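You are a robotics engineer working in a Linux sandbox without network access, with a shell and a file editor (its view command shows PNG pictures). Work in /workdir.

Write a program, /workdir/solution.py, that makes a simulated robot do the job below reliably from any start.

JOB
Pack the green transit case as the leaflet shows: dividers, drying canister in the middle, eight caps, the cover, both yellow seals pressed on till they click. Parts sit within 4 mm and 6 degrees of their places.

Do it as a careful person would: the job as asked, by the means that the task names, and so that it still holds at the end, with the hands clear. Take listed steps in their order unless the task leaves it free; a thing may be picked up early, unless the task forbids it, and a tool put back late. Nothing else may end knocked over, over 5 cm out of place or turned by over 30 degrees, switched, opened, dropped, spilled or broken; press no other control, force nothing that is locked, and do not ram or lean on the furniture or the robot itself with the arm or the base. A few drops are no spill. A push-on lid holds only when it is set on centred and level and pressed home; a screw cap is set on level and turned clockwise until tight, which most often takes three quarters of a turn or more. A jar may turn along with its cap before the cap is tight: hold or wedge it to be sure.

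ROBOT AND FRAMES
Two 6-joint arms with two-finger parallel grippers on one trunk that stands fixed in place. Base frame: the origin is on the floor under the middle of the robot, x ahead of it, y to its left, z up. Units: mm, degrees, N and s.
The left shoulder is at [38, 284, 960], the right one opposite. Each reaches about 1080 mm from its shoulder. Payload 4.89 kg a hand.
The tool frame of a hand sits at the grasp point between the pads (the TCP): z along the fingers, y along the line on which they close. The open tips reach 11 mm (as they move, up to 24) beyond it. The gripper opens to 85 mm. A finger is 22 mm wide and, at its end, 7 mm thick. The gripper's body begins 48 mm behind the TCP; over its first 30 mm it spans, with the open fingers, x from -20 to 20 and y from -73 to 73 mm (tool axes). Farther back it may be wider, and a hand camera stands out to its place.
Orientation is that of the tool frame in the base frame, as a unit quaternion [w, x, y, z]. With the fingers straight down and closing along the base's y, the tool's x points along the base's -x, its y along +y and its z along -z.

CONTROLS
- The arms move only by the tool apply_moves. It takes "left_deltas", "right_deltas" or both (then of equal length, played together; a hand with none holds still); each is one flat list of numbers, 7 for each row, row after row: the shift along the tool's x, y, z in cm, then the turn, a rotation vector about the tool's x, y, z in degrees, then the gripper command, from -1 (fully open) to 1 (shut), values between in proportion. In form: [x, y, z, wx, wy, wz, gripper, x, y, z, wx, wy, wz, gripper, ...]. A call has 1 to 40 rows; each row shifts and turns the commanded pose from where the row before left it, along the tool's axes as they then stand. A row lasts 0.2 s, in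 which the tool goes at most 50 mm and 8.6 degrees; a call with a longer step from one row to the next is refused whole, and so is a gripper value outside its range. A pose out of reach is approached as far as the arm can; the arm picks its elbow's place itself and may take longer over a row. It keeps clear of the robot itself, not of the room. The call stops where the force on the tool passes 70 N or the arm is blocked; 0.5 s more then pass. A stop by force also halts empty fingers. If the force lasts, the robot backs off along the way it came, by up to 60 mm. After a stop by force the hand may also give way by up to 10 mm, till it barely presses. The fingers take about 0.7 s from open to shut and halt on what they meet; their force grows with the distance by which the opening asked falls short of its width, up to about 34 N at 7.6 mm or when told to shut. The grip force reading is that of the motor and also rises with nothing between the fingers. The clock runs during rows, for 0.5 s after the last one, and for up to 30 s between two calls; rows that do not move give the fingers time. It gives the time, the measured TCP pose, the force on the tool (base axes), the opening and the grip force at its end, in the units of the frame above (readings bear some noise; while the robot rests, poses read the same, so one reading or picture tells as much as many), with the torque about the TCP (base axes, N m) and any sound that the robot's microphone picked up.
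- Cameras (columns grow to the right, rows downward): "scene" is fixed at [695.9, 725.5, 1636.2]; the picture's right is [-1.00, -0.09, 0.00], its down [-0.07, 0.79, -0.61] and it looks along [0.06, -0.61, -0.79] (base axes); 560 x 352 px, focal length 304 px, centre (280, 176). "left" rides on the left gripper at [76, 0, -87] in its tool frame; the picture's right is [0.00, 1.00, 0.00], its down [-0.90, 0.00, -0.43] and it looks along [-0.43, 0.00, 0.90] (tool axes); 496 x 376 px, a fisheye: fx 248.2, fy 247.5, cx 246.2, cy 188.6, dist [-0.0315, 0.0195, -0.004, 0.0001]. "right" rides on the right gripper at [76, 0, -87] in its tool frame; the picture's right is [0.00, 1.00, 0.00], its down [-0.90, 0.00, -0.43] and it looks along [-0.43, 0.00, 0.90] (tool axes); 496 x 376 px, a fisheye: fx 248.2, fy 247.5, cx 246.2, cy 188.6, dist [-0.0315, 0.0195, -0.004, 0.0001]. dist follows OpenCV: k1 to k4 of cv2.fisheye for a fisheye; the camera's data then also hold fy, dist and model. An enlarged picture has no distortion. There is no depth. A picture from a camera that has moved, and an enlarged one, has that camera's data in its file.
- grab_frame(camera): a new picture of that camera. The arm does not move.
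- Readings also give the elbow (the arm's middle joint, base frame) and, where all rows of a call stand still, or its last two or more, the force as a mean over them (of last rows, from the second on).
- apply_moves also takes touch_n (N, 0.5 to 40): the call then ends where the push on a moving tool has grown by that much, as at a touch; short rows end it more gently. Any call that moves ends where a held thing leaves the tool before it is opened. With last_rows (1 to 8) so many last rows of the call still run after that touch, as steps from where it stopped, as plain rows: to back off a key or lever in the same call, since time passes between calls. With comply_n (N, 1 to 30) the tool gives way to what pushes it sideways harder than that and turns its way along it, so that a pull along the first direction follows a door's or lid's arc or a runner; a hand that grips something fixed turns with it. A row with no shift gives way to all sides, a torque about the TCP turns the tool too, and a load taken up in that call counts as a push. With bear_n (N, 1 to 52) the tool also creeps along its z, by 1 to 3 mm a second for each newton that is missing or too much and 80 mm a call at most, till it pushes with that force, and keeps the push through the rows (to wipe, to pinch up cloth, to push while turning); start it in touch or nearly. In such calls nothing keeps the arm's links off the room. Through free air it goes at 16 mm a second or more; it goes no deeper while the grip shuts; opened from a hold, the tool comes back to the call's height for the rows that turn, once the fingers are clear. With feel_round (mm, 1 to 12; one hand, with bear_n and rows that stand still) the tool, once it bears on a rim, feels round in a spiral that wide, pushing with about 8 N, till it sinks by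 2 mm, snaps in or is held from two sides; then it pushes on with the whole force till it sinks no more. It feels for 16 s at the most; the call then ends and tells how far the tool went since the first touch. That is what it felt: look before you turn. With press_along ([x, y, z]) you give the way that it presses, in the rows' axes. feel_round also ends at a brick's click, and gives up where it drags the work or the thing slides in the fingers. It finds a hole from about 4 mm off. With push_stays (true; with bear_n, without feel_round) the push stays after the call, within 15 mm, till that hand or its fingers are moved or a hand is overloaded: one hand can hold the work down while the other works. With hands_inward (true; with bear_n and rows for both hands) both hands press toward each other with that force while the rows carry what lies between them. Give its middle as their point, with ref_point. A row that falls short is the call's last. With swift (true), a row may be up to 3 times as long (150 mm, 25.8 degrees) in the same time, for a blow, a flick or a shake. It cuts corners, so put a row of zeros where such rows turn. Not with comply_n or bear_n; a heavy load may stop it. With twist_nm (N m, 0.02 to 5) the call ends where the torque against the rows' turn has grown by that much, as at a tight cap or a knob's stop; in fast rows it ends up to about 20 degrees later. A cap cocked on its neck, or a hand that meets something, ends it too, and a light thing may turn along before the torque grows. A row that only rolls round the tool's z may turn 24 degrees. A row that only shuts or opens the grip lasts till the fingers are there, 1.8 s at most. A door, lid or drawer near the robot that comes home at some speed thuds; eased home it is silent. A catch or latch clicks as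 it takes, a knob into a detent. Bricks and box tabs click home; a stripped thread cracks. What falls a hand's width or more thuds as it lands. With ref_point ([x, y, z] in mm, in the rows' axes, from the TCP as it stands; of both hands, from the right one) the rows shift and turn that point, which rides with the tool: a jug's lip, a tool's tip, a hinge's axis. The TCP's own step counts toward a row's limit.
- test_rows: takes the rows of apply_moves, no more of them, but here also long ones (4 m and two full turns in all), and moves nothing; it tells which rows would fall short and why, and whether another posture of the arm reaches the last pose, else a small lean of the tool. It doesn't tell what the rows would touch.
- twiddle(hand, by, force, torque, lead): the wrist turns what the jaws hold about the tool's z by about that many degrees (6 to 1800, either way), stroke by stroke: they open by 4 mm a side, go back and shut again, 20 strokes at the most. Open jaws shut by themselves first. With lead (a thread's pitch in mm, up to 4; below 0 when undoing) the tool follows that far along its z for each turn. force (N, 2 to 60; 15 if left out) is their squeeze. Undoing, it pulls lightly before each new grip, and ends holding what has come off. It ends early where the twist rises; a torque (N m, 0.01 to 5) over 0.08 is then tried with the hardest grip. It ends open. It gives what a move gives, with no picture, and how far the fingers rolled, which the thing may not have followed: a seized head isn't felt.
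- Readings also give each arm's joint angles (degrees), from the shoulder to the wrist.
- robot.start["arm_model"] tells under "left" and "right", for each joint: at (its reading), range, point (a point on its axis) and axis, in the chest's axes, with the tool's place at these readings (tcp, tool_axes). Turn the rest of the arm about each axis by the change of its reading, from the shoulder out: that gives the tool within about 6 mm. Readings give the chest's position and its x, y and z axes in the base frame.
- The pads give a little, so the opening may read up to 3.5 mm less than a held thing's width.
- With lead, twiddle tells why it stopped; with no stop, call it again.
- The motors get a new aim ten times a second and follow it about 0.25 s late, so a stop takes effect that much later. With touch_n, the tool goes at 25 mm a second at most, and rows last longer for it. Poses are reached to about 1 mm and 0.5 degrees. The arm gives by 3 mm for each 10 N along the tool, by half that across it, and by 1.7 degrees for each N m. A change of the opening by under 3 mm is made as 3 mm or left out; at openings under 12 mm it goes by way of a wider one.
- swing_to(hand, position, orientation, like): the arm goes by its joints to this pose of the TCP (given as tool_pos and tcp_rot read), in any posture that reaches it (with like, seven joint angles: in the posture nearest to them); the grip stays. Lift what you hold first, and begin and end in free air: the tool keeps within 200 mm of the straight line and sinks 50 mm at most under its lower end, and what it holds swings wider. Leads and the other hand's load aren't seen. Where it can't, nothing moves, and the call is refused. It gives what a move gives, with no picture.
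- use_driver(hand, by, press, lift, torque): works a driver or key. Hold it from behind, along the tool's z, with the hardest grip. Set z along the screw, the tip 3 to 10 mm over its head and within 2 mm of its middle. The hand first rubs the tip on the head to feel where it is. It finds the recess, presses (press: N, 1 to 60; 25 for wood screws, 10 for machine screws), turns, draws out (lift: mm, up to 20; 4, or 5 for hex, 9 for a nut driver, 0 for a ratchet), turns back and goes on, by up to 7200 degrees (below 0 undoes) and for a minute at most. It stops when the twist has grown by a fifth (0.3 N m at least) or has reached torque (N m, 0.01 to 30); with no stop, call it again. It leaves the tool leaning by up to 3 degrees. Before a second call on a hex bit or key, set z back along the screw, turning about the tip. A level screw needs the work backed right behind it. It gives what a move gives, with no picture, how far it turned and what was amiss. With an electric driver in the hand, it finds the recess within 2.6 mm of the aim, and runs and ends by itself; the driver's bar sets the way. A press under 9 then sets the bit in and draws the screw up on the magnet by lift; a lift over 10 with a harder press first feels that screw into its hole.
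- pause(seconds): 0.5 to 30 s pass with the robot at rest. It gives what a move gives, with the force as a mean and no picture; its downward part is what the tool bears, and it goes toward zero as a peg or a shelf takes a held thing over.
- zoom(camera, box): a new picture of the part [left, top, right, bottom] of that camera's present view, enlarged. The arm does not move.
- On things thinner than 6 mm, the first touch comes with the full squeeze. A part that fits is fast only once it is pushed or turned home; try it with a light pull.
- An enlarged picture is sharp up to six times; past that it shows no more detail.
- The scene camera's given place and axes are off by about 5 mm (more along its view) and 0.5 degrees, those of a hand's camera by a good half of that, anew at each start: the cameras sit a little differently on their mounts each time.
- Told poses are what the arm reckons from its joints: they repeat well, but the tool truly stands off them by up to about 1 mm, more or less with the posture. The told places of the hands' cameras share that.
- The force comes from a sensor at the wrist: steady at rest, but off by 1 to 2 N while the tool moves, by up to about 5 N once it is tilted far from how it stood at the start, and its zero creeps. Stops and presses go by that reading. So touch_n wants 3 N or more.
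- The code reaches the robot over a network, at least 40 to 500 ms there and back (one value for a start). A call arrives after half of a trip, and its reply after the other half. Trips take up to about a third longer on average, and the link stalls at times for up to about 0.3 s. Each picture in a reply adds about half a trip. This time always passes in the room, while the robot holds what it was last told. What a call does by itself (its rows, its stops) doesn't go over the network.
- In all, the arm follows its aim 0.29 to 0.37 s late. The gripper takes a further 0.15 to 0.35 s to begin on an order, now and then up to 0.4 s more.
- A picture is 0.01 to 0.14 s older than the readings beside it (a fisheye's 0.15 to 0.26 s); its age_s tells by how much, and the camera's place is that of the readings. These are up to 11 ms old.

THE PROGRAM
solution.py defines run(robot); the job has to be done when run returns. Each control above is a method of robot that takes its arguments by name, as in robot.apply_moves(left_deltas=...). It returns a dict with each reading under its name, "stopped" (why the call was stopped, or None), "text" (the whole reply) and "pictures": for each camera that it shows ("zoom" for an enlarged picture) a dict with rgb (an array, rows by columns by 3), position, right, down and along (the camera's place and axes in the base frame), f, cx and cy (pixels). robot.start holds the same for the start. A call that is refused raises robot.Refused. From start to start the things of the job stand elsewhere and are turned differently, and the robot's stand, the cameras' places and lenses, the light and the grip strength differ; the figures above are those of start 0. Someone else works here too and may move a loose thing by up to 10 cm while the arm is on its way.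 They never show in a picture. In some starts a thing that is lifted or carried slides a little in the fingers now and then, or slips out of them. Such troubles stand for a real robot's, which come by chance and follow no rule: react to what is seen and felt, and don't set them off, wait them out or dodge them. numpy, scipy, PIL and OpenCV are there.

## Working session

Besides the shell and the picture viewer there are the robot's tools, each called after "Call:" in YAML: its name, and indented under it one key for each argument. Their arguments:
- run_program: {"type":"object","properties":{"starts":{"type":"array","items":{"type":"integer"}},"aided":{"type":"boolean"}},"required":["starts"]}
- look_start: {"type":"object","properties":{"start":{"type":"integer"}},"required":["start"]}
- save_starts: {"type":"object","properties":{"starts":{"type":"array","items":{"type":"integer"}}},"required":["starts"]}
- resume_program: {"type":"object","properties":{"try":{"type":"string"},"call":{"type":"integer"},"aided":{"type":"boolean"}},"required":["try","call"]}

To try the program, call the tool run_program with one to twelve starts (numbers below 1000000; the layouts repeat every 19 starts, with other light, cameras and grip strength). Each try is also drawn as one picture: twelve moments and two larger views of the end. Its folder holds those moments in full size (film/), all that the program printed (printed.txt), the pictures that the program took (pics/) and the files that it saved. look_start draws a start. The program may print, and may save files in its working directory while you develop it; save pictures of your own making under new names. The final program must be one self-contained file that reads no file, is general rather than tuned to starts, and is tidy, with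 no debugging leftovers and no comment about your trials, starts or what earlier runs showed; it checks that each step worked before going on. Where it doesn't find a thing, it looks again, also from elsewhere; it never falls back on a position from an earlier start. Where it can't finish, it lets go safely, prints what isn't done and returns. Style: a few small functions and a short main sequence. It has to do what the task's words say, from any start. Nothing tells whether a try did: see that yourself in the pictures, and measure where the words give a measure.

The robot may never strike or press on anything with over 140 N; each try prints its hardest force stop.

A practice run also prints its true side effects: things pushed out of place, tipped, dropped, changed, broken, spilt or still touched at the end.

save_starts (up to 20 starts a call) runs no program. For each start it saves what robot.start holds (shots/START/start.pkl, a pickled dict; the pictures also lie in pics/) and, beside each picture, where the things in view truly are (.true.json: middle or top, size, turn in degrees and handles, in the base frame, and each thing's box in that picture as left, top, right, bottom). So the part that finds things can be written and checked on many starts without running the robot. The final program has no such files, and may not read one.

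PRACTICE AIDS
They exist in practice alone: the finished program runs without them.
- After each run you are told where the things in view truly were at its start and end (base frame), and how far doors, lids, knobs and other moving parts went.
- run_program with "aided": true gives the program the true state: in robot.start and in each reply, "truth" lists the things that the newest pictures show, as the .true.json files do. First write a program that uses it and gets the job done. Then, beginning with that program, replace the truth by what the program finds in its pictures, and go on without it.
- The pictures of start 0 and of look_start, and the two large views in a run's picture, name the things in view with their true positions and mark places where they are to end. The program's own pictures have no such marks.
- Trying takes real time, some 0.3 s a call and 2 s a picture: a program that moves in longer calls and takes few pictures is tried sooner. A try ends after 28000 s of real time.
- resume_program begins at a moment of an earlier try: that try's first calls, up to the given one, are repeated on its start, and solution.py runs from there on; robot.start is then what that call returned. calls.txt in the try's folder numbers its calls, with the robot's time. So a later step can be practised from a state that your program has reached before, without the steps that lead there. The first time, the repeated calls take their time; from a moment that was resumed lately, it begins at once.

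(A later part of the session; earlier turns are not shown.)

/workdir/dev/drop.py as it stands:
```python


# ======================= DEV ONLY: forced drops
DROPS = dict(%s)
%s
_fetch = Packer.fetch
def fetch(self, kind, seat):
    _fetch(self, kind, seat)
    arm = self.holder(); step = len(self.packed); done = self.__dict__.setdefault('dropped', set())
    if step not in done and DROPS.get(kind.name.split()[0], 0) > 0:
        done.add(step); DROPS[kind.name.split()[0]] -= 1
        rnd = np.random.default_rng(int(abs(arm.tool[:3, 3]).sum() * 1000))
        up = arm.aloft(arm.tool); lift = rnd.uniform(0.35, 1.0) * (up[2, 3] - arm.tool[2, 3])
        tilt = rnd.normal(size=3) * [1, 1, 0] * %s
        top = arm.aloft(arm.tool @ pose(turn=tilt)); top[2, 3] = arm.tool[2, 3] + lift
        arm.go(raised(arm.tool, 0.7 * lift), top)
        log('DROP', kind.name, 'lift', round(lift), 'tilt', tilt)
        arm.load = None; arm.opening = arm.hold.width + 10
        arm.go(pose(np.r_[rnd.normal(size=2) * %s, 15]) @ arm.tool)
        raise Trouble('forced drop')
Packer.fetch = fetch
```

```bash
cd /workdir; ls runs | tail -8; for s in 15 23 13; do echo "== $s"; cut -c1-220 runs/016_start$s/log.txt | tail -90; done; cat dev/wrap.py; cat dev/mk.sh dev/mkdrop.sh
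```

```text
014_start0
015_start0
015_start2
015_start5
015_start9
016_start13
016_start15
016_start23
== 15
275 t777  stock cap [ 990.1 -437.2  740.     0.     0.     0.2] err [ 1.1 -0.2 -0.2] yaw 140.0 tilt 0
275 t777  stock cap [1016.6 -286.8  740.     0.     0.    -0.2] err [ 0.6 -0.8 -0.2] yaw 154.0 tilt 0
275 t777  stock cap [702.3  40.1 740.    0.    0.   -0.5] err [ 0.3 -0.9 -0.2] yaw 173.0 tilt 0
275 t777  stock cap [758.6 -75.4 740.    0.    0.   -0.6] err [ 0.6 -0.4 -0.2] yaw 134.0 tilt 0
275 t777  stock cap [ 732.3 -439.9  740.     0.     0.    -0.4] err [ 1.3  0.1 -0.2] yaw 8.0 tilt 0
275 t777  stock cap [678.9 -26.2 740.    0.    0.   -0.4] err [ 0.9 -0.2 -0.2] yaw -50.0 tilt 0
275 t777  stock cap [ 825.6 -207.3  746.     0.     0.     0.3] err [-0.4 -0.3 -0.2] yaw -89.0 tilt 0
275 t777  stock cap [ 890.  -268.9  746.     0.     0.     0.1] err [-0.   0.1 -0.2] yaw -89.0 tilt 0
275 t777  stock seal [ 894.  -322.6  743.3    8.7  -18.9    3.4] err [-0.8 -0.2  3.8] yaw -164.0 tilt 87
275 t777 PLAN seal [ 894.  -322.6  743.3    8.7  -18.9    3.4] right tilt -15 w 16.5 roll -80 96 to [ 919.6 -119.5  798. ] cost 11.4
277 t785   fit#212 seal [106] q0.55 d [ 0.  -0.  -0.  -0.1  0.1 -0.3] yaw81.4 err [-0.7 -0.1  3.8] yaw -164.0 tilt 87
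278 t790     r {'touch_n': 6} [ 877.6 -321.4  799.4] F [0.6 0.4 0.2] M [-0.04, 0.1, 0.03] w 29.1  
279 t790   fit#213 seal [107] q0.50 d [-1.3  0.6  0.5 -0.1  0.1 -0.2] yaw81.2 err [-1.6 -1.3  3.8] yaw -164.0 tilt 87
280 t793     r {'touch_n': 6} [ 884.4 -325.5  771.8] F [0.5 0.2 0.1] M [-0.02, 0.08, 0.02] w 29.1  
281 t793   fit#214 seal [108] q0.48 d [-0.5  0.   0.1 -0.1  0.1 -0.4] yaw80.8 err [-1.8 -1.8  3.8] yaw -164.0 tilt 87
282 t794   grip 0 w 15.9 F [ 0.8 -0.3  2.6]
287 t807   fit#215 closed case [109] q0.85 d [-0.1  0.1  0.   0.   0.  -0.1] yaw106.0 err [ 1.8 -0.2  0. ] yaw 106.0 tilt 0
287 t807   fit#216 closed case [110] q0.86 d [ 1.4  1.1  1.1  0.  -0.1  0.1] yaw106.1 err [0.5 0.9 0. ] yaw 106.0 tilt 0
287 t807   fit#217 seal [109, 110] q0.51 d [ 0.5 -0.1 -0.8 -0.   2.9 -0. ] yaw-88.6 err [1.8 1.9 4.7] yaw 2.0 tilt 73
287 t807   fit#218 closed case [109, 110] q0.86 d [-0.1  0.1  0.   0.   0.  -0.1] yaw106.0 err [ 1.8 -0.2  0. ] yaw 106.0 tilt 0
290 t809   fit#219 closed case [111] q0.73 d [-0.3  0.2  0.   0.   0.   0.1] yaw106.0 err [ 1.6 -0.6  0. ] yaw 106.0 tilt 0
290 t809   fit#220 closed case [112] q0.85 d [ 1.5  0.9  1.   0.  -0.1  0.2] yaw106.1 err [0.5 0.9 0. ] yaw 106.0 tilt 0
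290 t809   fit#221 seal [111, 112] q0.63 d [ 0.2 -0.1  0.  -0.1  3.2 -0. ] yaw-89.2 err [1.1 1.8 3.9] yaw 1.0 tilt 75
290 t809   fit#222 closed case [111, 112] q0.80 d [-0.3  0.3  0.   0.   0.   0.1] yaw106.0 err [ 1.6 -0.6  0. ] yaw 106.0 tilt 0
291 t812     r {'touch_n': 4} [ 918.5 -120.6  845.9] F [-0.2 -0.2  0.7] M [0.0, -0.02, -0.02] w 15.9 stopped in row 9 (right hand): the force on the tool changed by as muc 
291 t812   LOWER gap 16.1
292 t825     r {'bear_n': 12, 'feel_round': 4} [ 910.  -123.   836.6] F [-1.  -0.2  1.6] M [0.01, 0.0, -0.02] w 12.0 stopped in row 15 (right hand): it sank and bears again, or is held fr 
292 t825   PUSH gap 6.8
293 t826   grip 29.5 w 30.0 F [-0.4 -0.4  0.3]
295 t830   grip 0 w 0.0 F [-0.2 -0.4 -0.1]
296 t834     r {'touch_n': 4} [ 919.4 -113.   854.7] F [-0.2 -0.4  1. ] M [0.04, -0.01, -0.03] w 0.0 stopped in row 11 (right hand): the force on the tool changed by as mu 
296 t834   LOWER gap 13.3
297 t838     r {'bear_n': 28} [ 919.3 -113.3  854.2] F [-6.1 -1.1 28.6] M [0.4, 0.23, 0.03] w 0.0  
297 t838   PUSH gap 12.8
298 t841     r {'bear_n': 36} [ 919.5 -113.4  854. ] F [-7.4 -1.5 35.7] M [0.48, 0.3, 0.06] w 0.0  
298 t841   PUSH gap 12.6
299 t845     r {'bear_n': 44} [ 919.6 -113.5  853.8] F [-8.8 -2.3 44.1] M [0.62, 0.37, 0.1] w 0.0  
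299 t845   PUSH gap 12.4
300 t846 TROUBLE the seal is not home
316 t883 SEARCH seal truth [([909.0, -125.0, 806.0], 3.0, 87)]
325 t916   fit#229 seal [119, 120, 121, 122] q0.71 d [-0.2 -2.  -1.9  2.3 -5.8  0.2] yaw-165.9 err [ 0.5 -0.3  0.8] yaw 3.0 tilt 87
325 t916   fit#230 seal [119, 120, 121, 122] q0.68 d [1.8 2.  2.  3.7 5.1 0.5] yaw-152.2 err [ 0.6 -0.4  1.1] yaw 3.0 tilt 87
325 t916   fit#231 seal [119, 120, 121, 122] q0.67 d [ 1.4  1.9 -1.3  2.  -5.9  0.2] yaw-156.8 err [ 0.4 -0.7  1.5] yaw 3.0 tilt 87
325 t916   fit#232 seal [119, 120, 121, 122] q0.68 d [ 0.9  0.9 -0.6  0.4 -3.1 -0.1] yaw-166.2 err [ 0.5 -0.5  0.9] yaw 3.0 tilt 87
325 t916   fit#233 seal [119, 120, 121, 122] q0.68 d [ 1.3  0.3 -1.9 -0.6 -7.1  0.1] yaw-159.1 err [ 0.6 -0.5  0.8] yaw 3.0 tilt 87
325 t916 SEARCH found [ 912.6 -130.5  800.2   40.3   14.1 -165.9]err [ 0.5 -0.3  0.8] yaw 3.0 tilt 87
325 t916  stock brown divider [708.1 175.1 744.    0.    0.  -90.2] err [1.1 0.1 0. ] yaw -90.0 tilt 0
325 t916  stock brown divider [753.1 174.9 744.    0.    0.  -90.2] err [ 1.1 -0.1  0. ] yaw -90.0 tilt 0
325 t916  stock white divider [798.1 174.8 744.    0.    0.  -90.2] err [ 1.1 -0.2  0. ] yaw -90.0 tilt 0
325 t916  stock white divider [843.1 174.7 744.    0.    0.  -90.2] err [ 1.1 -0.3  0. ] yaw -90.0 tilt 0
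325 t916  stock canister [ 760.5 -352.1  740.     0.     0.    -0.6] err [ 0.5 -0.1 -0.2] yaw 30.0 tilt 0
325 t916  stock cap [ 990.1 -437.2  740.     0.     0.     0.2] err [ 1.1 -0.2 -0.2] yaw 140.0 tilt 0
325 t916  stock cap [1016.6 -286.8  740.     0.     0.    -0.2] err [ 0.6 -0.8 -0.2] yaw 154.0 tilt 0
325 t916  stock cap [702.3  40.1 740.    0.    0.   -0.5] err [ 0.3 -0.9 -0.2] yaw 173.0 tilt 0
325 t916  stock cap [758.6 -75.4 740.    0.    0.   -0.6] err [ 0.6 -0.4 -0.2] yaw 134.0 tilt 0
325 t916  stock cap [ 732.3 -439.9  740.     0.     0.    -0.4] err [ 1.3  0.1 -0.2] yaw 8.0 tilt 0
325 t916  stock cap [678.9 -26.2 740.    0.    0.   -0.4] err [ 0.9 -0.2 -0.2] yaw -50.0 tilt 0
325 t916  stock cap [ 825.6 -207.3  746.     0.     0.     0.3] err [-0.4 -0.3 -0.2] yaw -89.0 tilt 0
325 t916  stock cap [ 890.  -268.9  746.     0.     0.     0.1] err [-0.   0.1 -0.2] yaw -89.0 tilt 0
325 t916  stock seal [ 912.6 -130.5  800.2   40.3   14.1 -165.9] err [ 0.5 -0.3  0.8] yaw 3.0 tilt 87
325 t916 PLAN seal [ 912.6 -130.5  800.2   40.3   14.1 -165.9] right tilt -58 w 16.5 roll 81 79 to [ 921.6 -120.2  798. ] cost 14.9
325 t916 PLAN seal [ 912.6 -130.5  800.2   40.3   14.1 -165.9] right tilt -58 w 16.5 roll 81 109 to [ 675. -120.  740.] cost 13.0
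325 t916 PLAN seal [ 675. -120.  740.    0.    0.    0.] right tilt -15 w 16.5 roll 26 94 to [ 921.6 -120.2  798. ] cost 8.6
325 t916 PLAN seal [ 912.6 -130.5  800.2   40.3   14.1 -165.9] right tilt -90 w 16.5 roll 63 15 to [ 684.  -120.   748.2] cost 14.7
325 t916 PLAN seal [ 684.  -120.   748.2    0.   -90.     0. ] right tilt -45 w 16.5 roll 15 85 to [ 921.6 -120.2  798. ] cost 33.2
327 t931   fit#234 seal [123] q0.46 d [-0.8  0.2  0.6 -0.3 -0.1 -0.3] yaw-88.0 err [0.5 0.8 0.8] yaw 3.0 tilt 87
328 t934     r {'touch_n': 6} [ 900.7 -136.1  854.7] F [0.  0.2 0.7] M [-0.06, 0.04, -0.06] w 29.6  
329 t934   fit#235 seal [124] q0.61 d [ 1.  -0.9 -0.6 -0.4 -0.1 -0.4] yaw-88.6 err [-0.1 -0.5  0.8] yaw 3.0 tilt 87
330 t936     r {'touch_n': 6} [ 903.7 -126.7  828.9] F [ 1.1 -0.2  1.3] M [-0.03, -0.02, -0.03] w 29.6  
331 t936   fit#236 seal [125] q0.46 d [-0.5 -0.2  0.5 -0.6 -0.3 -0.8] yaw-89.6 err [-0.3  0.2  0.8] yaw 3.0 tilt 87
332 t938   grip 0 w 17.2 F [-0.6 -2.4  9.3]
337 t948   fit#237 closed case [126] q0.82 d [ 1.9  0.3  0.   0.   0.  -0.7] yaw106.6 err [1.2 1.3 0. ] yaw 107.0 tilt 0
337 t948   fit#238 closed case [127] q0.84 d [ 1.8  0.6  1.3  0.3 -0.  -0.4] yaw106.9 err [1.1 1.2 0. ] yaw 107.0 tilt 0
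337 t948   fit#239 seal [126, 127] q0.53 d [ 3.8  0.2  0.9  0.1 -6.1 -0.2] yaw-88.1 err [-1.   0.1 -0.2] yaw 31.0 tilt 50
337 t948   fit#240 closed case [126, 127] q0.84 d [ 1.9  0.3  0.   0.   0.  -0.7] yaw106.6 err [1.2 1.4 0. ] yaw 107.0 tilt 0
340 t950   fit#241 closed case [128] q0.64 d [-0.  -0.2  0.   0.   0.  -0.4] yaw106.2 err [1.3 1.4 0. ] yaw 107.0 tilt 0
340 t950   fit#242 closed case [129] q0.81 d [-0.   0.2  1.4  0.2 -0.   0.3] yaw106.9 err [1.2 1.3 0. ] yaw 107.0 tilt 0
340 t950   fit#243 seal [128, 129] q0.47 d [ 0.7  0.   1.5  0.  -1.9 -0. ] yaw-88.6 err [-0.8 -0.2  1.5] yaw 30.0 tilt 44
340 t950   fit#244 closed case [128, 129] q0.73 d [-0.1 -0.2  0.   0.   0.  -0.3] yaw106.2 err [1.3 1.4 0. ] yaw 107.0 tilt 0
341 t953     r {'touch_n': 4} [ 921.  -136.7  839.2] F [-1.5 -0.3  2.6] M [-0.12, -0.03, -0.34] w 16.8 stopped in row 8 (right hand): the force on the tool changed by as muc 
341 t953   LOWER gap 17.6
342 t958     r {'bear_n': 12, 'feel_round': 4} [ 920.1 -133.6  830.1] F [-2.1  0.3  2.6] M [-0.12, 0.0, -0.38] w 16.4 stopped in row 15 (right hand): it sank and bears again, or is held fr 
342 t958   PUSH gap 8.5
343 t960   grip 29.5 w 29.6 F [-1.8 -0.2  1.7]
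345 t963   grip 0 w 0.0 F [-2.   0.   1.3]
346 t968     r {'touch_n': 4} [ 920.3 -136.9  837.4] F [-1.8  0.   2.9] M [-0.13, -0.03, -0.38] w 0.0 stopped in row 19 (right hand): the force on the tool changed by as mu 
346 t968   LOWER gap 2.0
347 t972     r {'bear_n': 28} [ 921.  -136.2  835.4] F [-6.7  1.5 29.2] M [0.29, 0.12, -0.32] w 0.0  ['heard: snap']
347 t972   PUSH gap -0.0
350 t984 cpu 188
== 23
212 t628     l {'bear_n': 28} [889.   40.2 840.6] F [-3.1  2.3 28.6] M [0.32, 0.12, 0.04] w 0.0  ['heard: snap']
212 t628   PUSH gap 0.1
213 t630 NOPLAN seal [789.7 -19.5 741.2 -33.   -1.6  33.4] [ 896.3 -141.   798.     0.     0.    92.5]
213 t630 NOPLAN seal [789.7 -19.5 741.2 -33.   -1.6  33.4] [705.   0. 740.   0.   0.   0.]
213 t630 PLAN seal [705.   0. 740.   0.   0.   0.] right tilt -8 w 16.5 roll 22 95 to [ 896.3 -141.   798. ] cost 3.6
213 t630 NOPLAN seal [789.7 -19.5 741.2 -33.   -1.6  33.4] [714.    0.  748.2   0.  -90.    0. ]
213 t630 PLAN seal [714.    0.  748.2   0.  -90.    0. ] right tilt -45 w 16.5 roll 22 82 to [ 896.3 -141.   798. ] cost 44.7
213 t630 TROUBLE no hand can take the seal to its place
229 t677 SEARCH seal truth [([786.0, -16.0, 748.0], -176.0, 87)]
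238 t712   fit#211 seal [88, 89, 90, 91] q0.76 d [  1.5  -1.9  -0.7 -10.3  -8.6   0.9] yaw1.1 err [0.7 0.2 1. ] yaw -176.0 tilt 87
238 t712   fit#212 seal [88, 89, 90, 91] q0.64 d [ 0.2  2.3 -3.8 15.8  0.6  0.2] yaw6.7 err [0.9 0.4 0.6] yaw -176.0 tilt 87
238 t712   fit#213 seal [88, 89, 90, 91] q0.77 d [  0.5  -1.4  -1.  -13.1  -4.    0.3] yaw17.0 err [0.6 0.2 1.3] yaw -176.0 tilt 87
238 t712   fit#214 seal [88, 89, 90, 91] q0.70 d [  1.1  -1.8  -1.2 -16.3 -11.1   1.2] yaw18.9 err [0.5 0.  1.9] yaw -176.0 tilt 87
238 t712   fit#215 seal [88, 89, 90, 91] q0.76 d [  0.1  -1.5  -0.7 -16.   -5.3   0.3] yaw6.4 err [0.6 0.3 1.1] yaw -176.0 tilt 87
238 t712 SEARCH found [788.7 -17.6 740.8 -14.9 -10.2  17. ]err [0.6 0.2 1.3] yaw -176.0 tilt 87
238 t712  stock brown divider [758.4 174.7 744.    0.    0.  -90. ] err [ 0.4 -0.3  0. ] yaw -90.0 tilt 0
238 t712  stock brown divider [803.4 174.7 744.    0.    0.  -90. ] err [ 1.4 -0.3  0. ] yaw -90.0 tilt 0
238 t712  stock white divider [848.4 174.7 744.    0.    0.  -90. ] err [ 1.4 -0.3  0. ] yaw -90.0 tilt 0
238 t712  stock white divider [893.4 174.7 744.    0.    0.  -90. ] err [ 1.4 -0.3  0. ] yaw -90.0 tilt 0
238 t712  stock canister [ 860.  -490.6  740.     0.     0.     0.1] err [ 1.   0.4 -0.2] yaw 7.0 tilt 0
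238 t712  stock cap [1029.7  -96.1  740.     0.     0.     2.5] err [ 0.7 -0.1 -0.2] yaw -90.0 tilt 0
238 t712  stock cap [972.2  99.6 740.    0.    0.   -0.2] err [ 0.2 -0.4 -0.2] yaw 89.0 tilt 0
238 t712  stock cap [1056.5 -249.9  740.     0.     0.    -0.1] err [ 0.5  0.1 -0.2] yaw 166.0 tilt 0
238 t712  stock cap [ 947.2 -357.   740.     0.     0.     0. ] err [ 1.2  0.  -0.2] yaw 114.0 tilt 0
238 t712  stock cap [ 868.4 -378.5  740.     0.     0.     0.1] err [ 1.4  0.5 -0.2] yaw 17.0 tilt 0
238 t712  stock cap [ 750.4 -126.4  740.     0.     0.     0.1] err [ 0.4 -0.4 -0.2] yaw 53.0 tilt 0
238 t712  stock cap [ 757.9 -418.   740.     0.     0.     0.6] err [ 0.9 -0.  -0.2] yaw 134.0 tilt 0
238 t712  stock cap [ 892.2 -208.6  746.     0.     0.     0. ] err [ 0.2 -0.6 -0.2] yaw -90.0 tilt 0
238 t712  stock seal [788.7 -17.6 740.8 -14.9 -10.2  17. ] err [0.6 0.2 1.3] yaw -176.0 tilt 87
238 t712 PLAN seal [788.7 -17.6 740.8 -14.9 -10.2  17. ] right tilt -8 w 16.5 roll 38 95 to [ 896.3 -141.1  798. ] cost 9.1
240 t720   fit#216 seal [92] q0.53 d [-0.1 -1.7 -0.2  0.  -0.   0. ] yaw-13.2 err [ 0.1 -1.5  1.3] yaw -176.0 tilt 87
241 t725     r {'touch_n': 6} [780.5  -9.8 796.8] F [0.7 0.  0.1] M [-0.04, 0.09, 0.0] w 30.0  
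242 t725   fit#217 seal [93] q0.39 d [-1.3 -0.7  0.3 -0.   0.  -0.1] yaw-13.4 err [-1.4 -1.8  1.3] yaw -176.0 tilt 87
243 t728     r {'touch_n': 6} [780.9 -14.5 769.8] F [ 0.8 -0.2  0.4] M [0.02, 0.11, 0.01] w 30.0  
244 t728   fit#218 seal [94] q0.42 d [-1.1  0.5  0.4  0.  -0.   0. ] yaw-13.4 err [-2.4 -0.9  1.3] yaw -176.0 tilt 87
245 t730   grip 0 w 18.5 F [0.4 0.2 1. ]
246 t732 DROP seal lift 91 tilt [-4.5 -4.5  0. ]
247 t733     r {} [793.  -10.6 875.2] F [ 0.7 -0.3 -0.6] M [0.0, 0.08, 0.01] w 26.4  ['heard: thud']
247 t733 TROUBLE forced drop
262 t765 SEARCH seal truth [([703.0, -81.0, 748.0], 102.0, 87)]
271 t798   fit#226 seal [101, 102, 103, 104] q0.78 d [-0.1  0.6  0.7  3.5  4.8  0.4] yaw0.2 err [0.8 0.1 0.7] yaw 102.0 tilt 87
271 t798   fit#227 seal [101, 102, 103, 104] q0.79 d [-0.7  1.2 -2.  -2.4 10.8 -0.1] yaw9.4 err [0.7 0.1 0.9] yaw 102.0 tilt 87
271 t798   fit#228 seal [101, 102, 103, 104] q0.74 d [-1.6  0.2 -2.9 -7.6 14.8 -0.4] yaw4.3 err [ 0.2 -0.3  2.2] yaw 102.0 tilt 87
271 t798   fit#229 seal [101, 102, 103, 104] q0.79 d [-0.7  0.8 -1.  -2.6  6.8 -0.3] yaw-4.6 err [0.8 0.  1. ] yaw 102.0 tilt 87
271 t798   fit#230 seal [101, 102, 103, 104] q0.78 d [-0.8  0.5 -2.2 -8.2  9.4 -0.6] yaw-12.2 err [0.7 0.  1. ] yaw 102.0 tilt 87
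271 t798 SEARCH found [702.9 -80.2 740.    4.3   5.8  -4.6]err [0.8 0.  1. ] yaw 102.0 tilt 87
271 t798  stock brown divider [758.4 174.7 744.    0.    0.  -90. ] err [ 0.4 -0.3  0. ] yaw -90.0 tilt 0
271 t798  stock brown divider [803.4 174.7 744.    0.    0.  -90. ] err [ 1.4 -0.3  0. ] yaw -90.0 tilt 0
271 t798  stock white divider [848.4 174.7 744.    0.    0.  -90. ] err [ 1.4 -0.3  0. ] yaw -90.0 tilt 0
271 t798  stock white divider [893.4 174.7 744.    0.    0.  -90. ] err [ 1.4 -0.3  0. ] yaw -90.0 tilt 0
271 t798  stock canister [ 860.  -490.6  740.     0.     0.     0.1] err [ 1.   0.4 -0.2] yaw 7.0 tilt 0
271 t798  stock cap [1029.7  -96.1  740.     0.     0.     2.5] err [ 0.7 -0.1 -0.2] yaw -90.0 tilt 0
271 t798  stock cap [972.2  99.6 740.    0.    0.   -0.2] err [ 0.2 -0.4 -0.2] yaw 89.0 tilt 0
271 t798  stock cap [1056.5 -249.9  740.     0.     0.    -0.1] err [ 0.5  0.1 -0.2] yaw 166.0 tilt 0
271 t798  stock cap [ 947.2 -357.   740.     0.     0.     0. ] err [ 1.2  0.  -0.2] yaw 114.0 tilt 0
271 t798  stock cap [ 868.4 -378.5  740.     0.     0.     0.1] err [ 1.4  0.5 -0.2] yaw 17.0 tilt 0
271 t798  stock cap [ 750.4 -126.4  740.     0.     0.     0.1] err [ 0.4 -0.4 -0.2] yaw 53.0 tilt 0
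271 t798  stock cap [ 757.9 -418.   740.     0.     0.     0.6] err [ 0.9 -0.  -0.2] yaw 134.0 tilt 0
< truncated lines 159-186 >
...898.5 -133.3  840.8] F [-2.3  3.  35.9] M [0.3, 0.02, -0.05] w 0.0  
294 t861   PUSH gap -0.7
295 t865     r {'bear_n': 44} [ 899.  -133.3  840.4] F [-1.6  2.1 44.1] M [0.34, 0.07, -0.05] w 0.0  
295 t865   PUSH gap -1.1
298 t878 cpu 173
== 13
316 t978     l {'bear_n': 12, 'feel_round': 4} [903.4  14.2 840.8] F [-2.2  1.3  8.3] M [-0.07, -0.16, -0.03] w 15.6  
316 t978   PUSH gap 14.0
319 t979   fit#245 closed case [118] q0.94 d [-0.1  0.1  0.   0.   0.  -0. ] yaw10.9 err [0.6 1.7 0. ] yaw -169.0 tilt 0
319 t979   fit#246 closed case [119] q0.78 d [-0.9 -1.2  1.7  0.1  0.   0.1] yaw11.0 err [0.  0.3 0. ] yaw -169.0 tilt 0
319 t979   fit#247 seal [118, 119] q0.80 d [ 0.2  0.  -0.3 -0.   0.1  0. ] yaw12.0 err [150.8 449.7  76.7] yaw 167.0 tilt 0
319 t979   fit#248 closed case [118, 119] q0.88 d [-0.1  0.1  0.   0.   0.  -0. ] yaw10.9 err [0.6 1.7 0. ] yaw -169.0 tilt 0
320 t982     l {'touch_n': 4} [900.7  14.3 840.9] F [-1.2  0.5  0.9] M [-0.09, -0.18, -0.02] w 15.6 stopped in row 10 (left hand): the force on the tool changed by as muc 
320 t982   LOWER gap 13.7
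321 t1000     l {'bear_n': 12, 'feel_round': 4} [900.2  14.1 840.9] F [-3.4 -0.6  9.2] M [-0.17, -0.15, -0.04] w 15.6  
321 t1000   PUSH gap 13.7
324 t1001   fit#249 closed case [120] q0.93 d [ 0.5 -0.2  0.   0.   0.   0.1] yaw11.0 err [1.1 1.6 0. ] yaw -169.0 tilt 0
324 t1001   fit#250 closed case [121] q0.78 d [-0.8 -1.2  1.7  0.1 -0.   0.1] yaw11.0 err [0.  0.3 0. ] yaw -169.0 tilt 0
324 t1001   fit#251 seal [120, 121] q0.83 d [-0.6  0.   0.8  0.   0.2  0. ] yaw11.6 err [150.7 450.1  78.7] yaw 167.0 tilt 0
324 t1001   fit#252 closed case [120, 121] q0.88 d [ 0.5 -0.2  0.   0.   0.   0.1] yaw11.0 err [1.1 1.6 0. ] yaw -169.0 tilt 0
325 t1004     l {'touch_n': 4} [902.9  16.1 841. ] F [-1.2  0.6  1.3] M [-0.1, -0.13, -0.02] w 15.6 stopped in row 9 (left hand): the force on the tool changed by as much 
325 t1004   LOWER gap 14.6
326 t1022     l {'bear_n': 12, 'feel_round': 4} [903.2  16.  841. ] F [-4.2  1.7  9.1] M [-0.15, -0.11, -0.04] w 15.6  
326 t1022   PUSH gap 14.6
329 t1023   fit#253 closed case [122] q0.95 d [-0.4  0.1  0.   0.   0.  -0.1] yaw10.9 err [0.6 1.6 0. ] yaw -169.0 tilt 0
329 t1023   fit#254 closed case [123] q0.79 d [-1.3 -0.9  1.7  0.1  0.   0. ] yaw11.0 err [0.  0.4 0. ] yaw -169.0 tilt 0
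329 t1023   fit#255 seal [122, 123] q0.84 d [-0.1  0.  -0.1  0.   0.2 -0. ] yaw11.8 err [151.5 449.6  77. ] yaw 167.0 tilt 0
329 t1023   fit#256 closed case [122, 123] q0.89 d [-0.5  0.1  0.   0.   0.  -0.1] yaw10.9 err [0.6 1.6 0. ] yaw -169.0 tilt 0
330 t1026     l {'touch_n': 4} [902.8  12.7 840.9] F [-1.4  0.8  1.2] M [-0.13, -0.21, -0.04] w 15.6 stopped in row 10 (left hand): the force on the tool changed by as muc 
330 t1026   LOWER gap 14.4
331 t1044     l {'bear_n': 12, 'feel_round': 4} [902.9  12.8 840.9] F [-2.3  1.3  8.4] M [-0.08, -0.15, -0.04] w 15.6  
331 t1044   PUSH gap 14.4
331 t1044 TROUBLE the seal does not go into its place
347 t1078  stock brown divider [657.6 175.9 744.    0.    0.  -90.2] err [-0.4  0.9  0. ] yaw -90.0 tilt 0
347 t1078  stock brown divider [702.6 175.7 744.    0.    0.  -90.2] err [-0.4  0.7  0. ] yaw -90.0 tilt 0
347 t1078  stock white divider [747.6 175.5 744.    0.    0.  -90.2] err [-0.4  0.5  0. ] yaw -90.0 tilt 0
347 t1078  stock white divider [792.6 175.4 744.    0.    0.  -90.2] err [-0.4  0.4  0. ] yaw -90.0 tilt 0
347 t1078  stock canister [ 661.2 -429.3  740.     0.     0.     0.1] err [ 0.2  0.7 -0.2] yaw 26.0 tilt 0
347 t1078  stock cap [ 945.  -318.5  740.     0.     0.     1.2] err [-0.   0.5 -0.2] yaw -176.0 tilt 0
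347 t1078  stock cap [ 931.9 -404.5  740.     0.     0.     0.3] err [-0.1  0.5 -0.2] yaw -122.0 tilt 0
347 t1078  stock cap [ 905.3 -138.3  740.     0.     0.    -1.2] err [-0.7  0.7 -0.2] yaw 149.0 tilt 0
347 t1078  stock cap [ 937.1 -225.9  740.     0.     0.     1.5] err [ 0.1  1.1 -0.2] yaw 17.0 tilt 0
347 t1078  stock cap [650.9 -77.3 740.    0.    0.    0.1] err [-0.1  0.7 -0.2] yaw 60.0 tilt 0
347 t1078  stock cap [ 831.8 -436.4  740.     0.     0.     0.1] err [-0.2  0.6 -0.2] yaw -162.0 tilt 0
347 t1078  stock cap [ 607.8 -207.1  740.     0.     0.     0.2] err [-0.2  0.9 -0.2] yaw 110.0 tilt 0
347 t1078  stock cap [ 791.7 -270.6  746.     0.     0.     0.1] err [-0.3  1.4 -0.2] yaw -90.0 tilt 0
347 t1078  stock seal [ 753.9 -433.   740.     0.     0.     0. ] err [0.9 1.  0. ] yaw 167.0 tilt 0
352 t1094   fit#262 closed case [130] q0.95 d [ 0.7  0.2  0.   0.   0.  -0.2] yaw10.9 err [0.5 1.4 0. ] yaw -169.0 tilt 0
352 t1094   fit#263 closed case [131] q0.82 d [ 0.1 -0.6  1.6  0.1 -0.1 -0. ] yaw11.0 err [0.  0.4 0. ] yaw -169.0 tilt 0
352 t1094   fit#264 seal [130, 131] q0.83 d [-0.4 -0.  -0.1 -0.   0.   0. ] yaw10.9 err [150.1 449.  125.1] yaw 167.0 tilt 0
352 t1094   fit#265 closed case [130, 131] q0.90 d [ 0.7  0.2  0.   0.   0.  -0.2] yaw10.9 err [0.5 1.4 0. ] yaw -169.0 tilt 0
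355 t1096   fit#266 closed case [132] q0.93 d [0.3 0.  0.  0.  0.  0. ] yaw10.9 err [0.8 1.4 0. ] yaw -169.0 tilt 0
355 t1096   fit#267 closed case [133] q0.80 d [-0.6 -0.9  1.6  0.1  0.   0.1] yaw11.0 err [0.2 0.3 0. ] yaw -169.0 tilt 0
355 t1096   fit#268 seal [132, 133] q0.84 d [ 0.3 -0.1 -0.  -0.  -0.1  0. ] yaw10.9 err [151.  449.   80.8] yaw 167.0 tilt 0
355 t1096   fit#269 closed case [132, 133] q0.88 d [0.3 0.  0.  0.  0.  0. ] yaw10.9 err [0.8 1.4 0. ] yaw -169.0 tilt 0
356 t1100     l {'touch_n': 4} [902.4  14.2 840.8] F [-1.3  0.6  1.2] M [-0.09, -0.17, -0.02] w 15.6 stopped in row 10 (left hand): the force on the tool changed by as muc 
356 t1100   LOWER gap 14.2
357 t1117     l {'bear_n': 12, 'feel_round': 4} [903.7  14.9 840.7] F [-0.7  2.6  8.4] M [0.02, -0.24, 0.0] w 15.6  
357 t1117   PUSH gap 14.1
360 t1118   fit#270 closed case [134] q0.94 d [-0.   0.1  0.   0.   0.  -0. ] yaw10.9 err [0.8 1.5 0. ] yaw -169.0 tilt 0
360 t1118   fit#271 closed case [135] q0.79 d [-0.9 -0.7  1.5  0.1 -0.   0.1] yaw11.0 err [0.1 0.4 0. ] yaw -169.0 tilt 0
360 t1118   fit#272 seal [134, 135] q0.83 d [ 0.2  0.  -0.   0.  -0.1 -0. ] yaw11.6 err [149.8 448.1  77.2] yaw 167.0 tilt 0
360 t1118   fit#273 closed case [134, 135] q0.88 d [-0.   0.1  0.   0.   0.  -0. ] yaw10.9 err [0.8 1.5 0. ] yaw -169.0 tilt 0
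361 t1122     l {'touch_n': 4} [903.8  14.7 840.9] F [-1.1  0.7  1.2] M [-0.12, -0.17, -0.02] w 15.6 stopped in row 10 (left hand): the force on the tool changed by as muc 
361 t1122   LOWER gap 14.3
362 t1139     l {'bear_n': 12, 'feel_round': 4} [904.   14.8 840.9] F [-3.2  2.5  8.7] M [-0.03, -0.17, -0.03] w 15.6  
362 t1139   PUSH gap 14.3
365 t1141   fit#274 closed case [136] q0.94 d [ 0.  0.  0.  0.  0. -0.] yaw10.9 err [0.8 1.5 0. ] yaw -169.0 tilt 0
365 t1141   fit#275 closed case [137] q0.80 d [-0.8 -0.8  1.5  0.1 -0.1  0.1] yaw11.0 err [0.1 0.5 0. ] yaw -169.0 tilt 0
365 t1141   fit#276 seal [136, 137] q0.83 d [-0.2 -0.   0.  -0.   0.1  0. ] yaw11.7 err [150.8 448.4  77.1] yaw 167.0 tilt 0
365 t1141   fit#277 closed case [136, 137] q0.88 d [-0.  0.  0.  0.  0. -0.] yaw10.9 err [0.8 1.5 0. ] yaw -169.0 tilt 0
366 t1144     l {'touch_n': 4} [901.4  14.1 840.8] F [-1.2  0.4  1.4] M [-0.09, -0.15, -0.02] w 15.6 stopped in row 10 (left hand): the force on the tool changed by as muc 
366 t1144   LOWER gap 14.2
367 t1161     l {'bear_n': 12, 'feel_round': 4} [901.7  15.  840.9] F [-4.6 -0.3  9.1] M [-0.14, -0.13, -0.05] w 15.6  
367 t1161   PUSH gap 14.3
370 t1163   fit#278 closed case [138] q0.93 d [0.2 0.1 0.  0.  0.  0.1] yaw11.0 err [1.  1.6 0. ] yaw -169.0 tilt 0
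370 t1163   fit#279 closed case [139] q0.79 d [-0.9 -1.   1.6  0.1 -0.   0.1] yaw11.0 err [0.1 0.3 0. ] yaw -169.0 tilt 0
370 t1163   fit#280 seal [138, 139] q0.83 d [ 0.5  0.1  0.1  0.  -0.2 -0. ] yaw11.6 err [152.  450.1  77. ] yaw 167.0 tilt 0
370 t1163   fit#281 closed case [138, 139] q0.88 d [0.2 0.1 0.  0.  0.  0.1] yaw11.0 err [1.  1.6 0. ] yaw -169.0 tilt 0
371 t1166     l {'touch_n': 4} [902.1  16.1 840.8] F [-1.1  0.3  1.7] M [-0.07, -0.14, -0.02] w 15.6 stopped in row 10 (left hand): the force on the tool changed by as muc 
371 t1166   LOWER gap 14.2
372 t1184     l {'bear_n': 12, 'feel_round': 4} [902.2  16.  840.8] F [-4.6 -0.5  8.8] M [-0.13, -0.16, -0.02] w 15.6  
372 t1184   PUSH gap 14.2
375 t1185   fit#282 closed case [140] q0.94 d [-0.2  0.   0.   0.   0.  -0.2] yaw10.9 err [0.8 1.6 0. ] yaw -169.0 tilt 0
375 t1185   fit#283 closed case [141] q0.81 d [-1.1 -1.   1.6  0.1  0.  -0. ] yaw11.0 err [0.1 0.3 0. ] yaw -169.0 tilt 0
375 t1185   fit#284 seal [140, 141] q0.79 d [-0.5 -0.1  0.  -0.   0.2  0. ] yaw11.7 err [151.7 451.1  76.6] yaw 167.0 tilt 0
375 t1185   fit#285 closed case [140, 141] q0.89 d [-0.2  0.   0.   0.   0.  -0.2] yaw10.9 err [0.8 1.6 0. ] yaw -169.0 tilt 0
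376 t1188     l {'touch_n': 4} [902.8  12.1 840.8] F [-1.1  0.7  1. ] M [-0.11, -0.19, -0.03] w 15.6 stopped in row 10 (left hand): the force on the tool changed by as muc 
376 t1188   LOWER gap 14.3
377 t1206     l {'bear_n': 12, 'feel_round': 4} [902.7  11.9 840.8] F [-1.9  1.2  7.6] M [-0.03, -0.13, -0.01] w 15.6  
377 t1206   PUSH gap 14.3
377 t1206 TROUBLE the seal does not go into its place
381 t1226     l {'touch_n': 4} [629.4  29.2 770. ] F [-1.   0.9  1.7] M [-0.09, -0.11, -0.01] w 15.6 stopped in row 17 (left hand): the force on the tool changed by as muc 
381 t1226   LOWER gap 4.5
382 t1228   grip 29.5 w 29.6 F [-1.2  1.2  1.1]
384 t1234 cpu 151


# ======================= DEV ONLY
import warnings; warnings.simplefilter('ignore')
import pickle, time, traceback, sys, functools
np.set_printoptions(precision=1, suppress=True, linewidth=200)
LOG = []; STATE = dict(n=0, t=0, truth=[], pics=0)
def log(*a): LOG.append('%d t%.0f ' % (STATE['n'], STATE['t']) + ' '.join(str(x) for x in a))
def show(T): return np.r_[T[:3, 3], Rotation.from_matrix(T[:3, :3]).as_euler('xyz', degrees=True)]
NAME = {CASE: 'transit case', CLOSED: 'transit case', COVER: 'transit case cover', BROWN: 'brown divider', WHITE: 'white divider', CAP: 'white-banded cap', CANISTER: 'drying canister', SEAL: 'yellow seal'}
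def vs_truth(kind, place):
    c = moved(place, kind.middle); L = [t for t in STATE['truth'] if t['name'] == NAME.get(kind)]
    if not L: return ''
    t = min(L, key=lambda t: np.linalg.norm(np.array(t['centre']) - c))
    d = c - t['centre']
    if kind in (CASE, CLOSED): d[2] = 0
    return 'err %s yaw %s tilt %s' % (d, t['yaw'], t['tilt'])
class Spy:
    def __init__(s, r): s.r = r; s.start = r.start; s.Refused = r.Refused; STATE['truth'] = r.start.get('truth', [])
    def __getattr__(s, name):
        def f(**k):
            r = getattr(s.r, name)(**k); STATE['n'] += 1; STATE['t'] = r.get('t', STATE['t'])
            if r.get('truth'): STATE['truth'] = r['truth']
            if name == 'test_rows' and 'short' in r['text']: log('TEST', r['text'][:100])
            if name == 'apply_moves':
                side = 'left' if 'left_deltas' in k else 'right'
                o = {a: b for a, b in k.items() if 'deltas' not in a and a != 'press_along'}
                extra = [w for w in r['text'].replace('\n', '. ').split('. ') if any(x in w for x in ('sound', 'click', 'thud', 'short', 'reach', 'heard', 'slid', 'felt', 'left the'))]
                if o or r['stopped'] or extra:
                    log('   ', side[0], o, np.array(r[side + '_tool_pos']), 'F', np.array(r[side + '_contact_force']), 'M', r[side + '_torque'], 'w', r[side + '_width'], (r['stopped'] or '')[:70], extra or '')
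            return r
        return f
VIEWS = []; FITS = []
_vi = View.__init__
def vi(self, picture, arm, *a, **k):
    _vi(self, picture, arm, *a, **k); self.id = len(VIEWS)
    VIEWS.append(dict(n=STATE['n'], pic=picture, side=arm.side, tool=arm.tool, width=arm.width, truth=STATE['truth']))
View.__init__ = vi
_fit = fit
def fit(kind, place, views, slack, *a, **k):
    T, q = _fit(kind, place, views, slack, *a, **k)
    FITS.append(dict(n=STATE['n'], kind=[n for n, v in globals().items() if v is kind][0], start=place, end=T, q=q, slack=slack, a=a, pivot=k.get('pivot'),
                     views=[(v.id, v.told, v.arm.mount) for v in views], hiders=[([n for n, v in globals().items() if v is t.kind][0], t.place) for t in k.get('others', ()) if t.kind in NAME or t.kind is RACK]))
    if len(views) < 5 or k.get('calibrate'):
        log('  fit#%d' % (len(FITS) - 1), kind.name, [v.id for v in views], 'q%.2f' % q, 'd', show(np.linalg.inv(place) @ T), 'yaw%.1f' % show(T)[5], vs_truth(kind, T))
    return T, q
_plan = plan
def plan(arms, thing, target, *a, **k):
    r = _plan(arms, thing, target, *a, **k)
    if r.arm: log('PLAN', thing.kind.name, show(thing.place), r.arm.side, 'tilt', round(np.degrees(np.arctan2(r.hold.tool[0, 2], -r.hold.tool[2, 2]))), 'w', r.hold.width, 'roll', round(r.arm.roll(r.source @ r.hold.tool)), round(r.arm.roll(r.goal @ r.hold.tool)), 'to', r.goal[:3, 3], 'cost %.1f' % r.cost)
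    else: log('NOPLAN', thing.kind.name, show(thing.place), show(target.place))
    return r
for _n in ('lower', 'push'):
    def _w(self, *a, _f=getattr(Arm, _n), _n=_n, **k):
        g = _f(self, *a, **k); log('  ' + _n.upper(), 'gap %.1f' % g); return g
    setattr(Arm, _n, _w)
_search = Packer.search
def search(self, kind):
    log('SEARCH', kind.name, 'truth', [(t['centre'], t['yaw'], t['tilt']) for t in STATE['truth'] if t['name'] == NAME[kind]])
    n = len(self.loose); _search(self, kind)
    log('SEARCH', 'found ' + str(show(self.loose[-1].place)) + vs_truth(kind, self.loose[-1].place) if len(self.loose) > n else 'failed')
Packer.search = search
_ti = Trouble.__init__
def ti(self, *a): _ti(self, *a); log('TROUBLE', *a)
Trouble.__init__ = ti
_ts = Packer.take_stock
def ts(self, *a, **k):
    try: return _ts(self, *a, **k)
    finally:
        for t in self.loose: log(' stock', t.kind.name, show(t.place), vs_truth(t.kind, t.place))
Packer.take_stock = ts
_grip = Arm.grip
def grip(self, o):
    _grip(self, o); log('  grip', o, 'w', self.width, 'F', np.array(self.reply[self.side + '_contact_force']))
Arm.grip = grip
_run = run
def run(robot):
    t0 = time.process_time()
    try: _run(Spy(robot))
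    except Exception: log(traceback.format_exc()); print(traceback.format_exc()[-300:])
    finally:
        log('cpu', round(time.process_time() - t0))
        open('log.txt', 'w').write('\n'.join(LOG) + '\n'); pickle.dump(dict(views=VIEWS, fits=FITS), open('data.pkl', 'wb'))
#!/bin/bash
cd /workdir/dev; cat p1.py p2.py p3.py > sol.py
if [ "$1" = final ]; then cp sol.py ../solution.py; else cat sol.py wrap.py > ../solution.py; fi
python3 -c "import sys; sys.path.insert(0,'/workdir'); import solution" && wc -l sol.py
#!/bin/bash
# usage: mkdrop.sh "cap=3,seal=2" "LEAFLET = LEAFLET[4:]" tilt shift
cd /workdir/dev; ./mk.sh; python3 - "$@" <<'P'
import sys
open('/workdir/solution.py','a').write(open('/workdir/dev/drop.py').read()%tuple(sys.argv[1:5]))
P
python3 -c "import sys; sys.path.insert(0,'/workdir'); import solution"
```

```bash
cd /workdir/dev; cat lib.py; cat t29.py; grep -n "SEARCH\|TROUBLE\|DROP" ../runs/016_start13/log.txt ../runs/016_start15/log.txt ../runs/016_start23/log.txt | cut -c1-200
```

```text
import warnings; warnings.simplefilter('ignore')
import pickle,sys,time
exec(open('/workdir/dev/p1.py').read()+open('/workdir/dev/p2.py').read())
np.set_printoptions(precision=2,suppress=True,linewidth=200)
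NAME={CASE:'transit case',COVER:'transit case cover',BROWN:'brown divider',WHITE:'white divider',CAP:'white-banded cap',CANISTER:'drying canister',SEAL:'yellow seal'}
def show(T): return np.r_[T[:3,3],Rotation.from_matrix(T[:3,:3]).as_euler('xyz',degrees=True)]
class FA: pass
COL={'bench':(90,130,200),'green':(40,130,40),'white':(255,255,255),'black':(0,0,0),'orange':(255,60,0),'yellow':(255,255,0)}
def paint(v): return (sum(v.colours[c][...,None]*np.array(COL[c]) for c in COL)*(0.5+0.5*v.clear[...,None])).astype(np.uint8)
class Data:
    def __init__(s,run):
        s.d=pickle.load(open(f'/workdir/runs/{run}/data.pkl','rb')); s.fits=s.d['fits']; s.mount={}
        for f in s.fits:
            for i,t,m in f['views']: s.mount[s.d['views'][i]['side']]=m
    def view(s,i,told=None):
        r=s.d['views'][i]; a=FA(); a.side=r['side']; a.tool=r['tool']; a.width=r['width']; a.mount=s.mount.get(a.side,np.eye(4)); a.load=None
        v=View(r['pic'],a); v.truth=r['truth']; v.n=r['n']
        if told is not None: v.told=told
        return v
    def draw(s,k,scale=4,half=60,place=None):
        f=s.fits[k]; kind=globals()[f['kind']]; place=f['end'] if place is None else place
        return [overlay(kind,place,s.view(i,t),scale,half,[Thing(globals()[n],p) for n,p in f['hiders']]) for i,t,m in f['views']]
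def overlay(kind,place,v,scale=4,half=60,hiders=(),painted=False):
    c=v.pixels(moved(place,kind.middle)).round().astype(int); o=c-half
    src=paint(v) if painted else v.lens['rgb']
    im=cv2.warpAffine(src,np.array([[scale,0,-o[0]*scale],[0,scale,-o[1]*scale]],float),(2*half*scale,2*half*scale),flags=cv2.INTER_CUBIC)
    im=np.clip(255*(im/255.)**0.7,0,255).astype(np.uint8)
    e=outline(kind,place,v,2,hiders)
    for r in e:
        p=v.pixels(moved(place,r[:3])); ok=r[7]>0 and abs((p-r[3:5])@r[5:7])<1.2
        cv2.circle(im,tuple(((p-o)*scale).round().astype(int).tolist()),1,(0,255,0) if ok else (255,0,0),-1)
    return im
def save(ims,cols=3,name='a.png'):
    h=max(i.shape[0] for i in ims); w=max(i.shape[1] for i in ims); M=np.zeros(((len(ims)+cols-1)//cols*h,cols*w,3),np.uint8)
    for k,i in enumerate(ims): M[k//cols*h:k//cols*h+i.shape[0],k%cols*w:k%cols*w+i.shape[1]]=i
    cv2.imwrite('/workdir/dev/'+name,M[...,::-1])
exec(open('/workdir/dev/lib.py').read())
D=Data(sys.argv[1]); first=int(sys.argv[2]); c=np.array(eval(sys.argv[3]),float); n=int(sys.argv[4]); ims=[]
for pt in (False,True):
  for i in range(first,first+n):
    v=D.view(i); p=v.pixels(c).round().astype(int); h=int(sys.argv[5]); s=240//(2*h)+1; o=p-h
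    ims.append(cv2.warpAffine(paint(v) if pt else v.lens['rgb'],np.array([[s,0,-o[0]*s],[0,s,-o[1]*s]],float),(2*h*s,2*h*s),flags=cv2.INTER_CUBIC))
save(ims,n)
../runs/016_start13/log.txt:28:42 t119 DROP cover lift 107 tilt [-16.4   7.6   0. ]
../runs/016_start13/log.txt:29:43 t120 TROUBLE forced drop
../runs/016_start13/log.txt:30:58 t150 SEARCH cover truth [([782.0, 343.0, 770.0], 3.0, 0)]
../runs/016_start13/log.txt:36:67 t191 SEARCH found [781.4 344.  741.7   0.2  -0.2   3. ]err [-0.7  0.9  1.1] yaw 3.0 tilt 0
../runs/016_start13/log.txt:82:94 t252 DROP seal lift 103 tilt [-12.2   2.5   0. ]
../runs/016_start13/log.txt:84:95 t253 TROUBLE forced drop
../runs/016_start13/log.txt:85:110 t285 SEARCH seal truth [([753.0, -434.0, 749.0], 167.0, 0)]
../runs/016_start13/log.txt:91:119 t318 SEARCH found [ 717.1 -380.9  741.1  -13.4  -11.    -2.1]err [-37.5  55.3   0.7] yaw 167.0 tilt 0
../runs/016_start13/log.txt:136:142 t391 TROUBLE the seal is not home
../runs/016_start13/log.txt:137:158 t426 SEARCH seal truth [([753.0, -434.0, 749.0], 167.0, 0)]
../runs/016_start13/log.txt:143:167 t458 SEARCH found [889.5  21.5 807.7  90.8 -44.6 111.5]err [144.8 458.9  58.6] yaw 167.0 tilt 0
../runs/016_start13/log.txt:252:239 t721 TROUBLE the seal does not go into its place
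../runs/016_start13/log.txt:311:285 t883 TROUBLE the seal does not go into its place
../runs/016_start13/log.txt:370:331 t1044 TROUBLE the seal does not go into its place
../runs/016_start13/log.txt:429:377 t1206 TROUBLE the seal does not go into its place
../runs/016_start15/log.txt:28:42 t122 DROP cover lift 106 tilt [ 0.9 13.4 -0. ]
../runs/016_start15/log.txt:29:43 t123 TROUBLE forced drop
../runs/016_start15/log.txt:30:58 t154 SEARCH cover truth [([878.0, 379.0, 770.0], -160.0, 0)]
../runs/016_start15/log.txt:36:67 t197 SEARCH found [877.2 378.9 741.2  -0.1  -0.1  20.3]err [-0.9 -0.1  0.6] yaw -160.0 tilt 0
../runs/016_start15/log.txt:92:106 t298 DROP seal lift 46 tilt [3.7 6.2 0. ]
../runs/016_start15/log.txt:93:107 t299 TROUBLE forced drop
../runs/016_start15/log.txt:94:122 t334 SEARCH seal truth [([922.0, -398.0, 749.0], 175.0, 0)]
../runs/016_start15/log.txt:100:131 t370 SEARCH found [ 665.5 -126.3  741.    -2.     1.7    6. ]err [-256.3  272.1    1. ] yaw 175.0 tilt 0
../runs/016_start15/log.txt:148:163 t452 DROP seal lift 96 tilt [-5.6  0.9  0. ]
../runs/016_start15/log.txt:150:164 t453 TROUBLE forced drop
../runs/016_start15/log.txt:151:179 t484 SEARCH seal truth [([892.0, -324.0, 748.0], -164.0, 87)]
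../runs/016_start15/log.txt:157:188 t517 SEARCH found [ 894.1 -323.4  744.1    2.4  -19.6   10.5]err [-0.8 -0.3  4.6] yaw -164.0 tilt 87
../runs/016_start15/log.txt:181:193 t539 TROUBLE the hand touched something on its way down to the seal
../runs/016_start15/log.txt:182:208 t570 SEARCH seal truth [([892.0, -324.0, 748.0], -164.0, 87)]
../runs/016_start15/log.txt:188:217 t602 SEARCH found [ 896.7 -331.8  743.4  -50.1  -29.3    6.8]err [ 1.1 -1.2  0.5] yaw -164.0 tilt 87
../runs/016_start15/log.txt:212:222 t624 TROUBLE the hand touched something on its way down to the seal
../runs/016_start15/log.txt:213:237 t654 SEARCH seal truth [([892.0, -324.0, 748.0], -164.0, 87)]
../runs/016_start15/log.txt:219:246 t689 SEARCH found [ 896.9 -326.5  741.6  -21.5  -20.3   29.3]err [ 0.7 -1.1  1.5] yaw -164.0 tilt 87
../runs/016_start15/log.txt:243:251 t712 TROUBLE the hand touched something on its way down to the seal
../runs/016_start15/log.txt:244:266 t745 SEARCH seal truth [([892.0, -324.0, 748.0], -164.0, 87)]
../runs/016_start15/log.txt:250:275 t777 SEARCH found [ 894.  -322.6  743.3    8.7  -18.9    3.4]err [-0.8 -0.2  3.8] yaw -164.0 tilt 87
../runs/016_start15/log.txt:294:300 t846 TROUBLE the seal is not home
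../runs/016_start15/log.txt:295:316 t883 SEARCH seal truth [([909.0, -125.0, 806.0], 3.0, 87)]
../runs/016_start15/log.txt:301:325 t916 SEARCH found [ 912.6 -130.5  800.2   40.3   14.1 -165.9]err [ 0.5 -0.3  0.8] yaw 3.0 tilt 87
../runs/016_start23/log.txt:28:42 t130 DROP cover lift 84 tilt [ -1.  -18.9   0. ]
../runs/016_start23/log.txt:29:43 t131 TROUBLE forced drop
../runs/016_start23/log.txt:30:58 t163 SEARCH cover truth [([970.0, 406.0, 770.0], -178.0, 0)]
../runs/016_start23/log.txt:36:67 t208 SEARCH found [ 970.1  405.1  741.3   -0.1    0.1 -178.1]err [ 0.  -1.   0.7] yaw -178.0 tilt 0
../runs/016_start23/log.txt:98:94 t274 DROP seal lift 113 tilt [-4.4  3.3  0. ]
../runs/016_start23/log.txt:100:95 t275 TROUBLE forced drop
../runs/016_start23/log.txt:101:110 t309 SEARCH seal truth [([737.0, 67.0, 748.0], -76.0, 89)]
../runs/016_start23/log.txt:107:119 t343 SEARCH found [735.8  64.9 740.3 -12.3  14.   18.1]err [0.2 0.4 0.8] yaw -76.0 tilt 89
../runs/016_start23/log.txt:131:127 t364 TROUBLE the fingers did not close on the seal
../runs/016_start23/log.txt:132:142 t398 SEARCH seal truth [([735.0, 68.0, 748.0], -76.0, 87)]
../runs/016_start23/log.txt:138:151 t434 SEARCH found [735.2  65.9 740.5 -11.2   5.7  22.4]err [ 0.4 -0.2  1.3] yaw -76.0 tilt 87
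../runs/016_start23/log.txt:158:155 t447 TROUBLE the seal is not where it was
../runs/016_start23/log.txt:159:170 t481 SEARCH seal truth [([786.0, -16.0, 748.0], -176.0, 87)]
../runs/016_start23/log.txt:165:179 t515 SEARCH found [789.7 -19.5 741.2 -33.   -1.6  33.4]err [0.9 0.4 0.7] yaw -176.0 tilt 87
../runs/016_start23/log.txt:233:213 t630 TROUBLE no hand can take the seal to its place
../runs/016_start23/log.txt:234:229 t677 SEARCH seal truth [([786.0, -16.0, 748.0], -176.0, 87)]
../runs/016_start23/log.txt:240:238 t712 SEARCH found [788.7 -17.6 740.8 -14.9 -10.2  17. ]err [0.6 0.2 1.3] yaw -176.0 tilt 87
../runs/016_start23/log.txt:262:246 t732 DROP seal lift 91 tilt [-4.5 -4.5  0. ]
../runs/016_start23/log.txt:264:247 t733 TROUBLE forced drop
../runs/016_start23/log.txt:265:262 t765 SEARCH seal truth [([703.0, -81.0, 748.0], 102.0, 87)]
../runs/016_start23/log.txt:271:271 t798 SEARCH found [702.9 -80.2 740.    4.3   5.8  -4.6]err [0.8 0.  1. ] yaw 102.0 tilt 87
```

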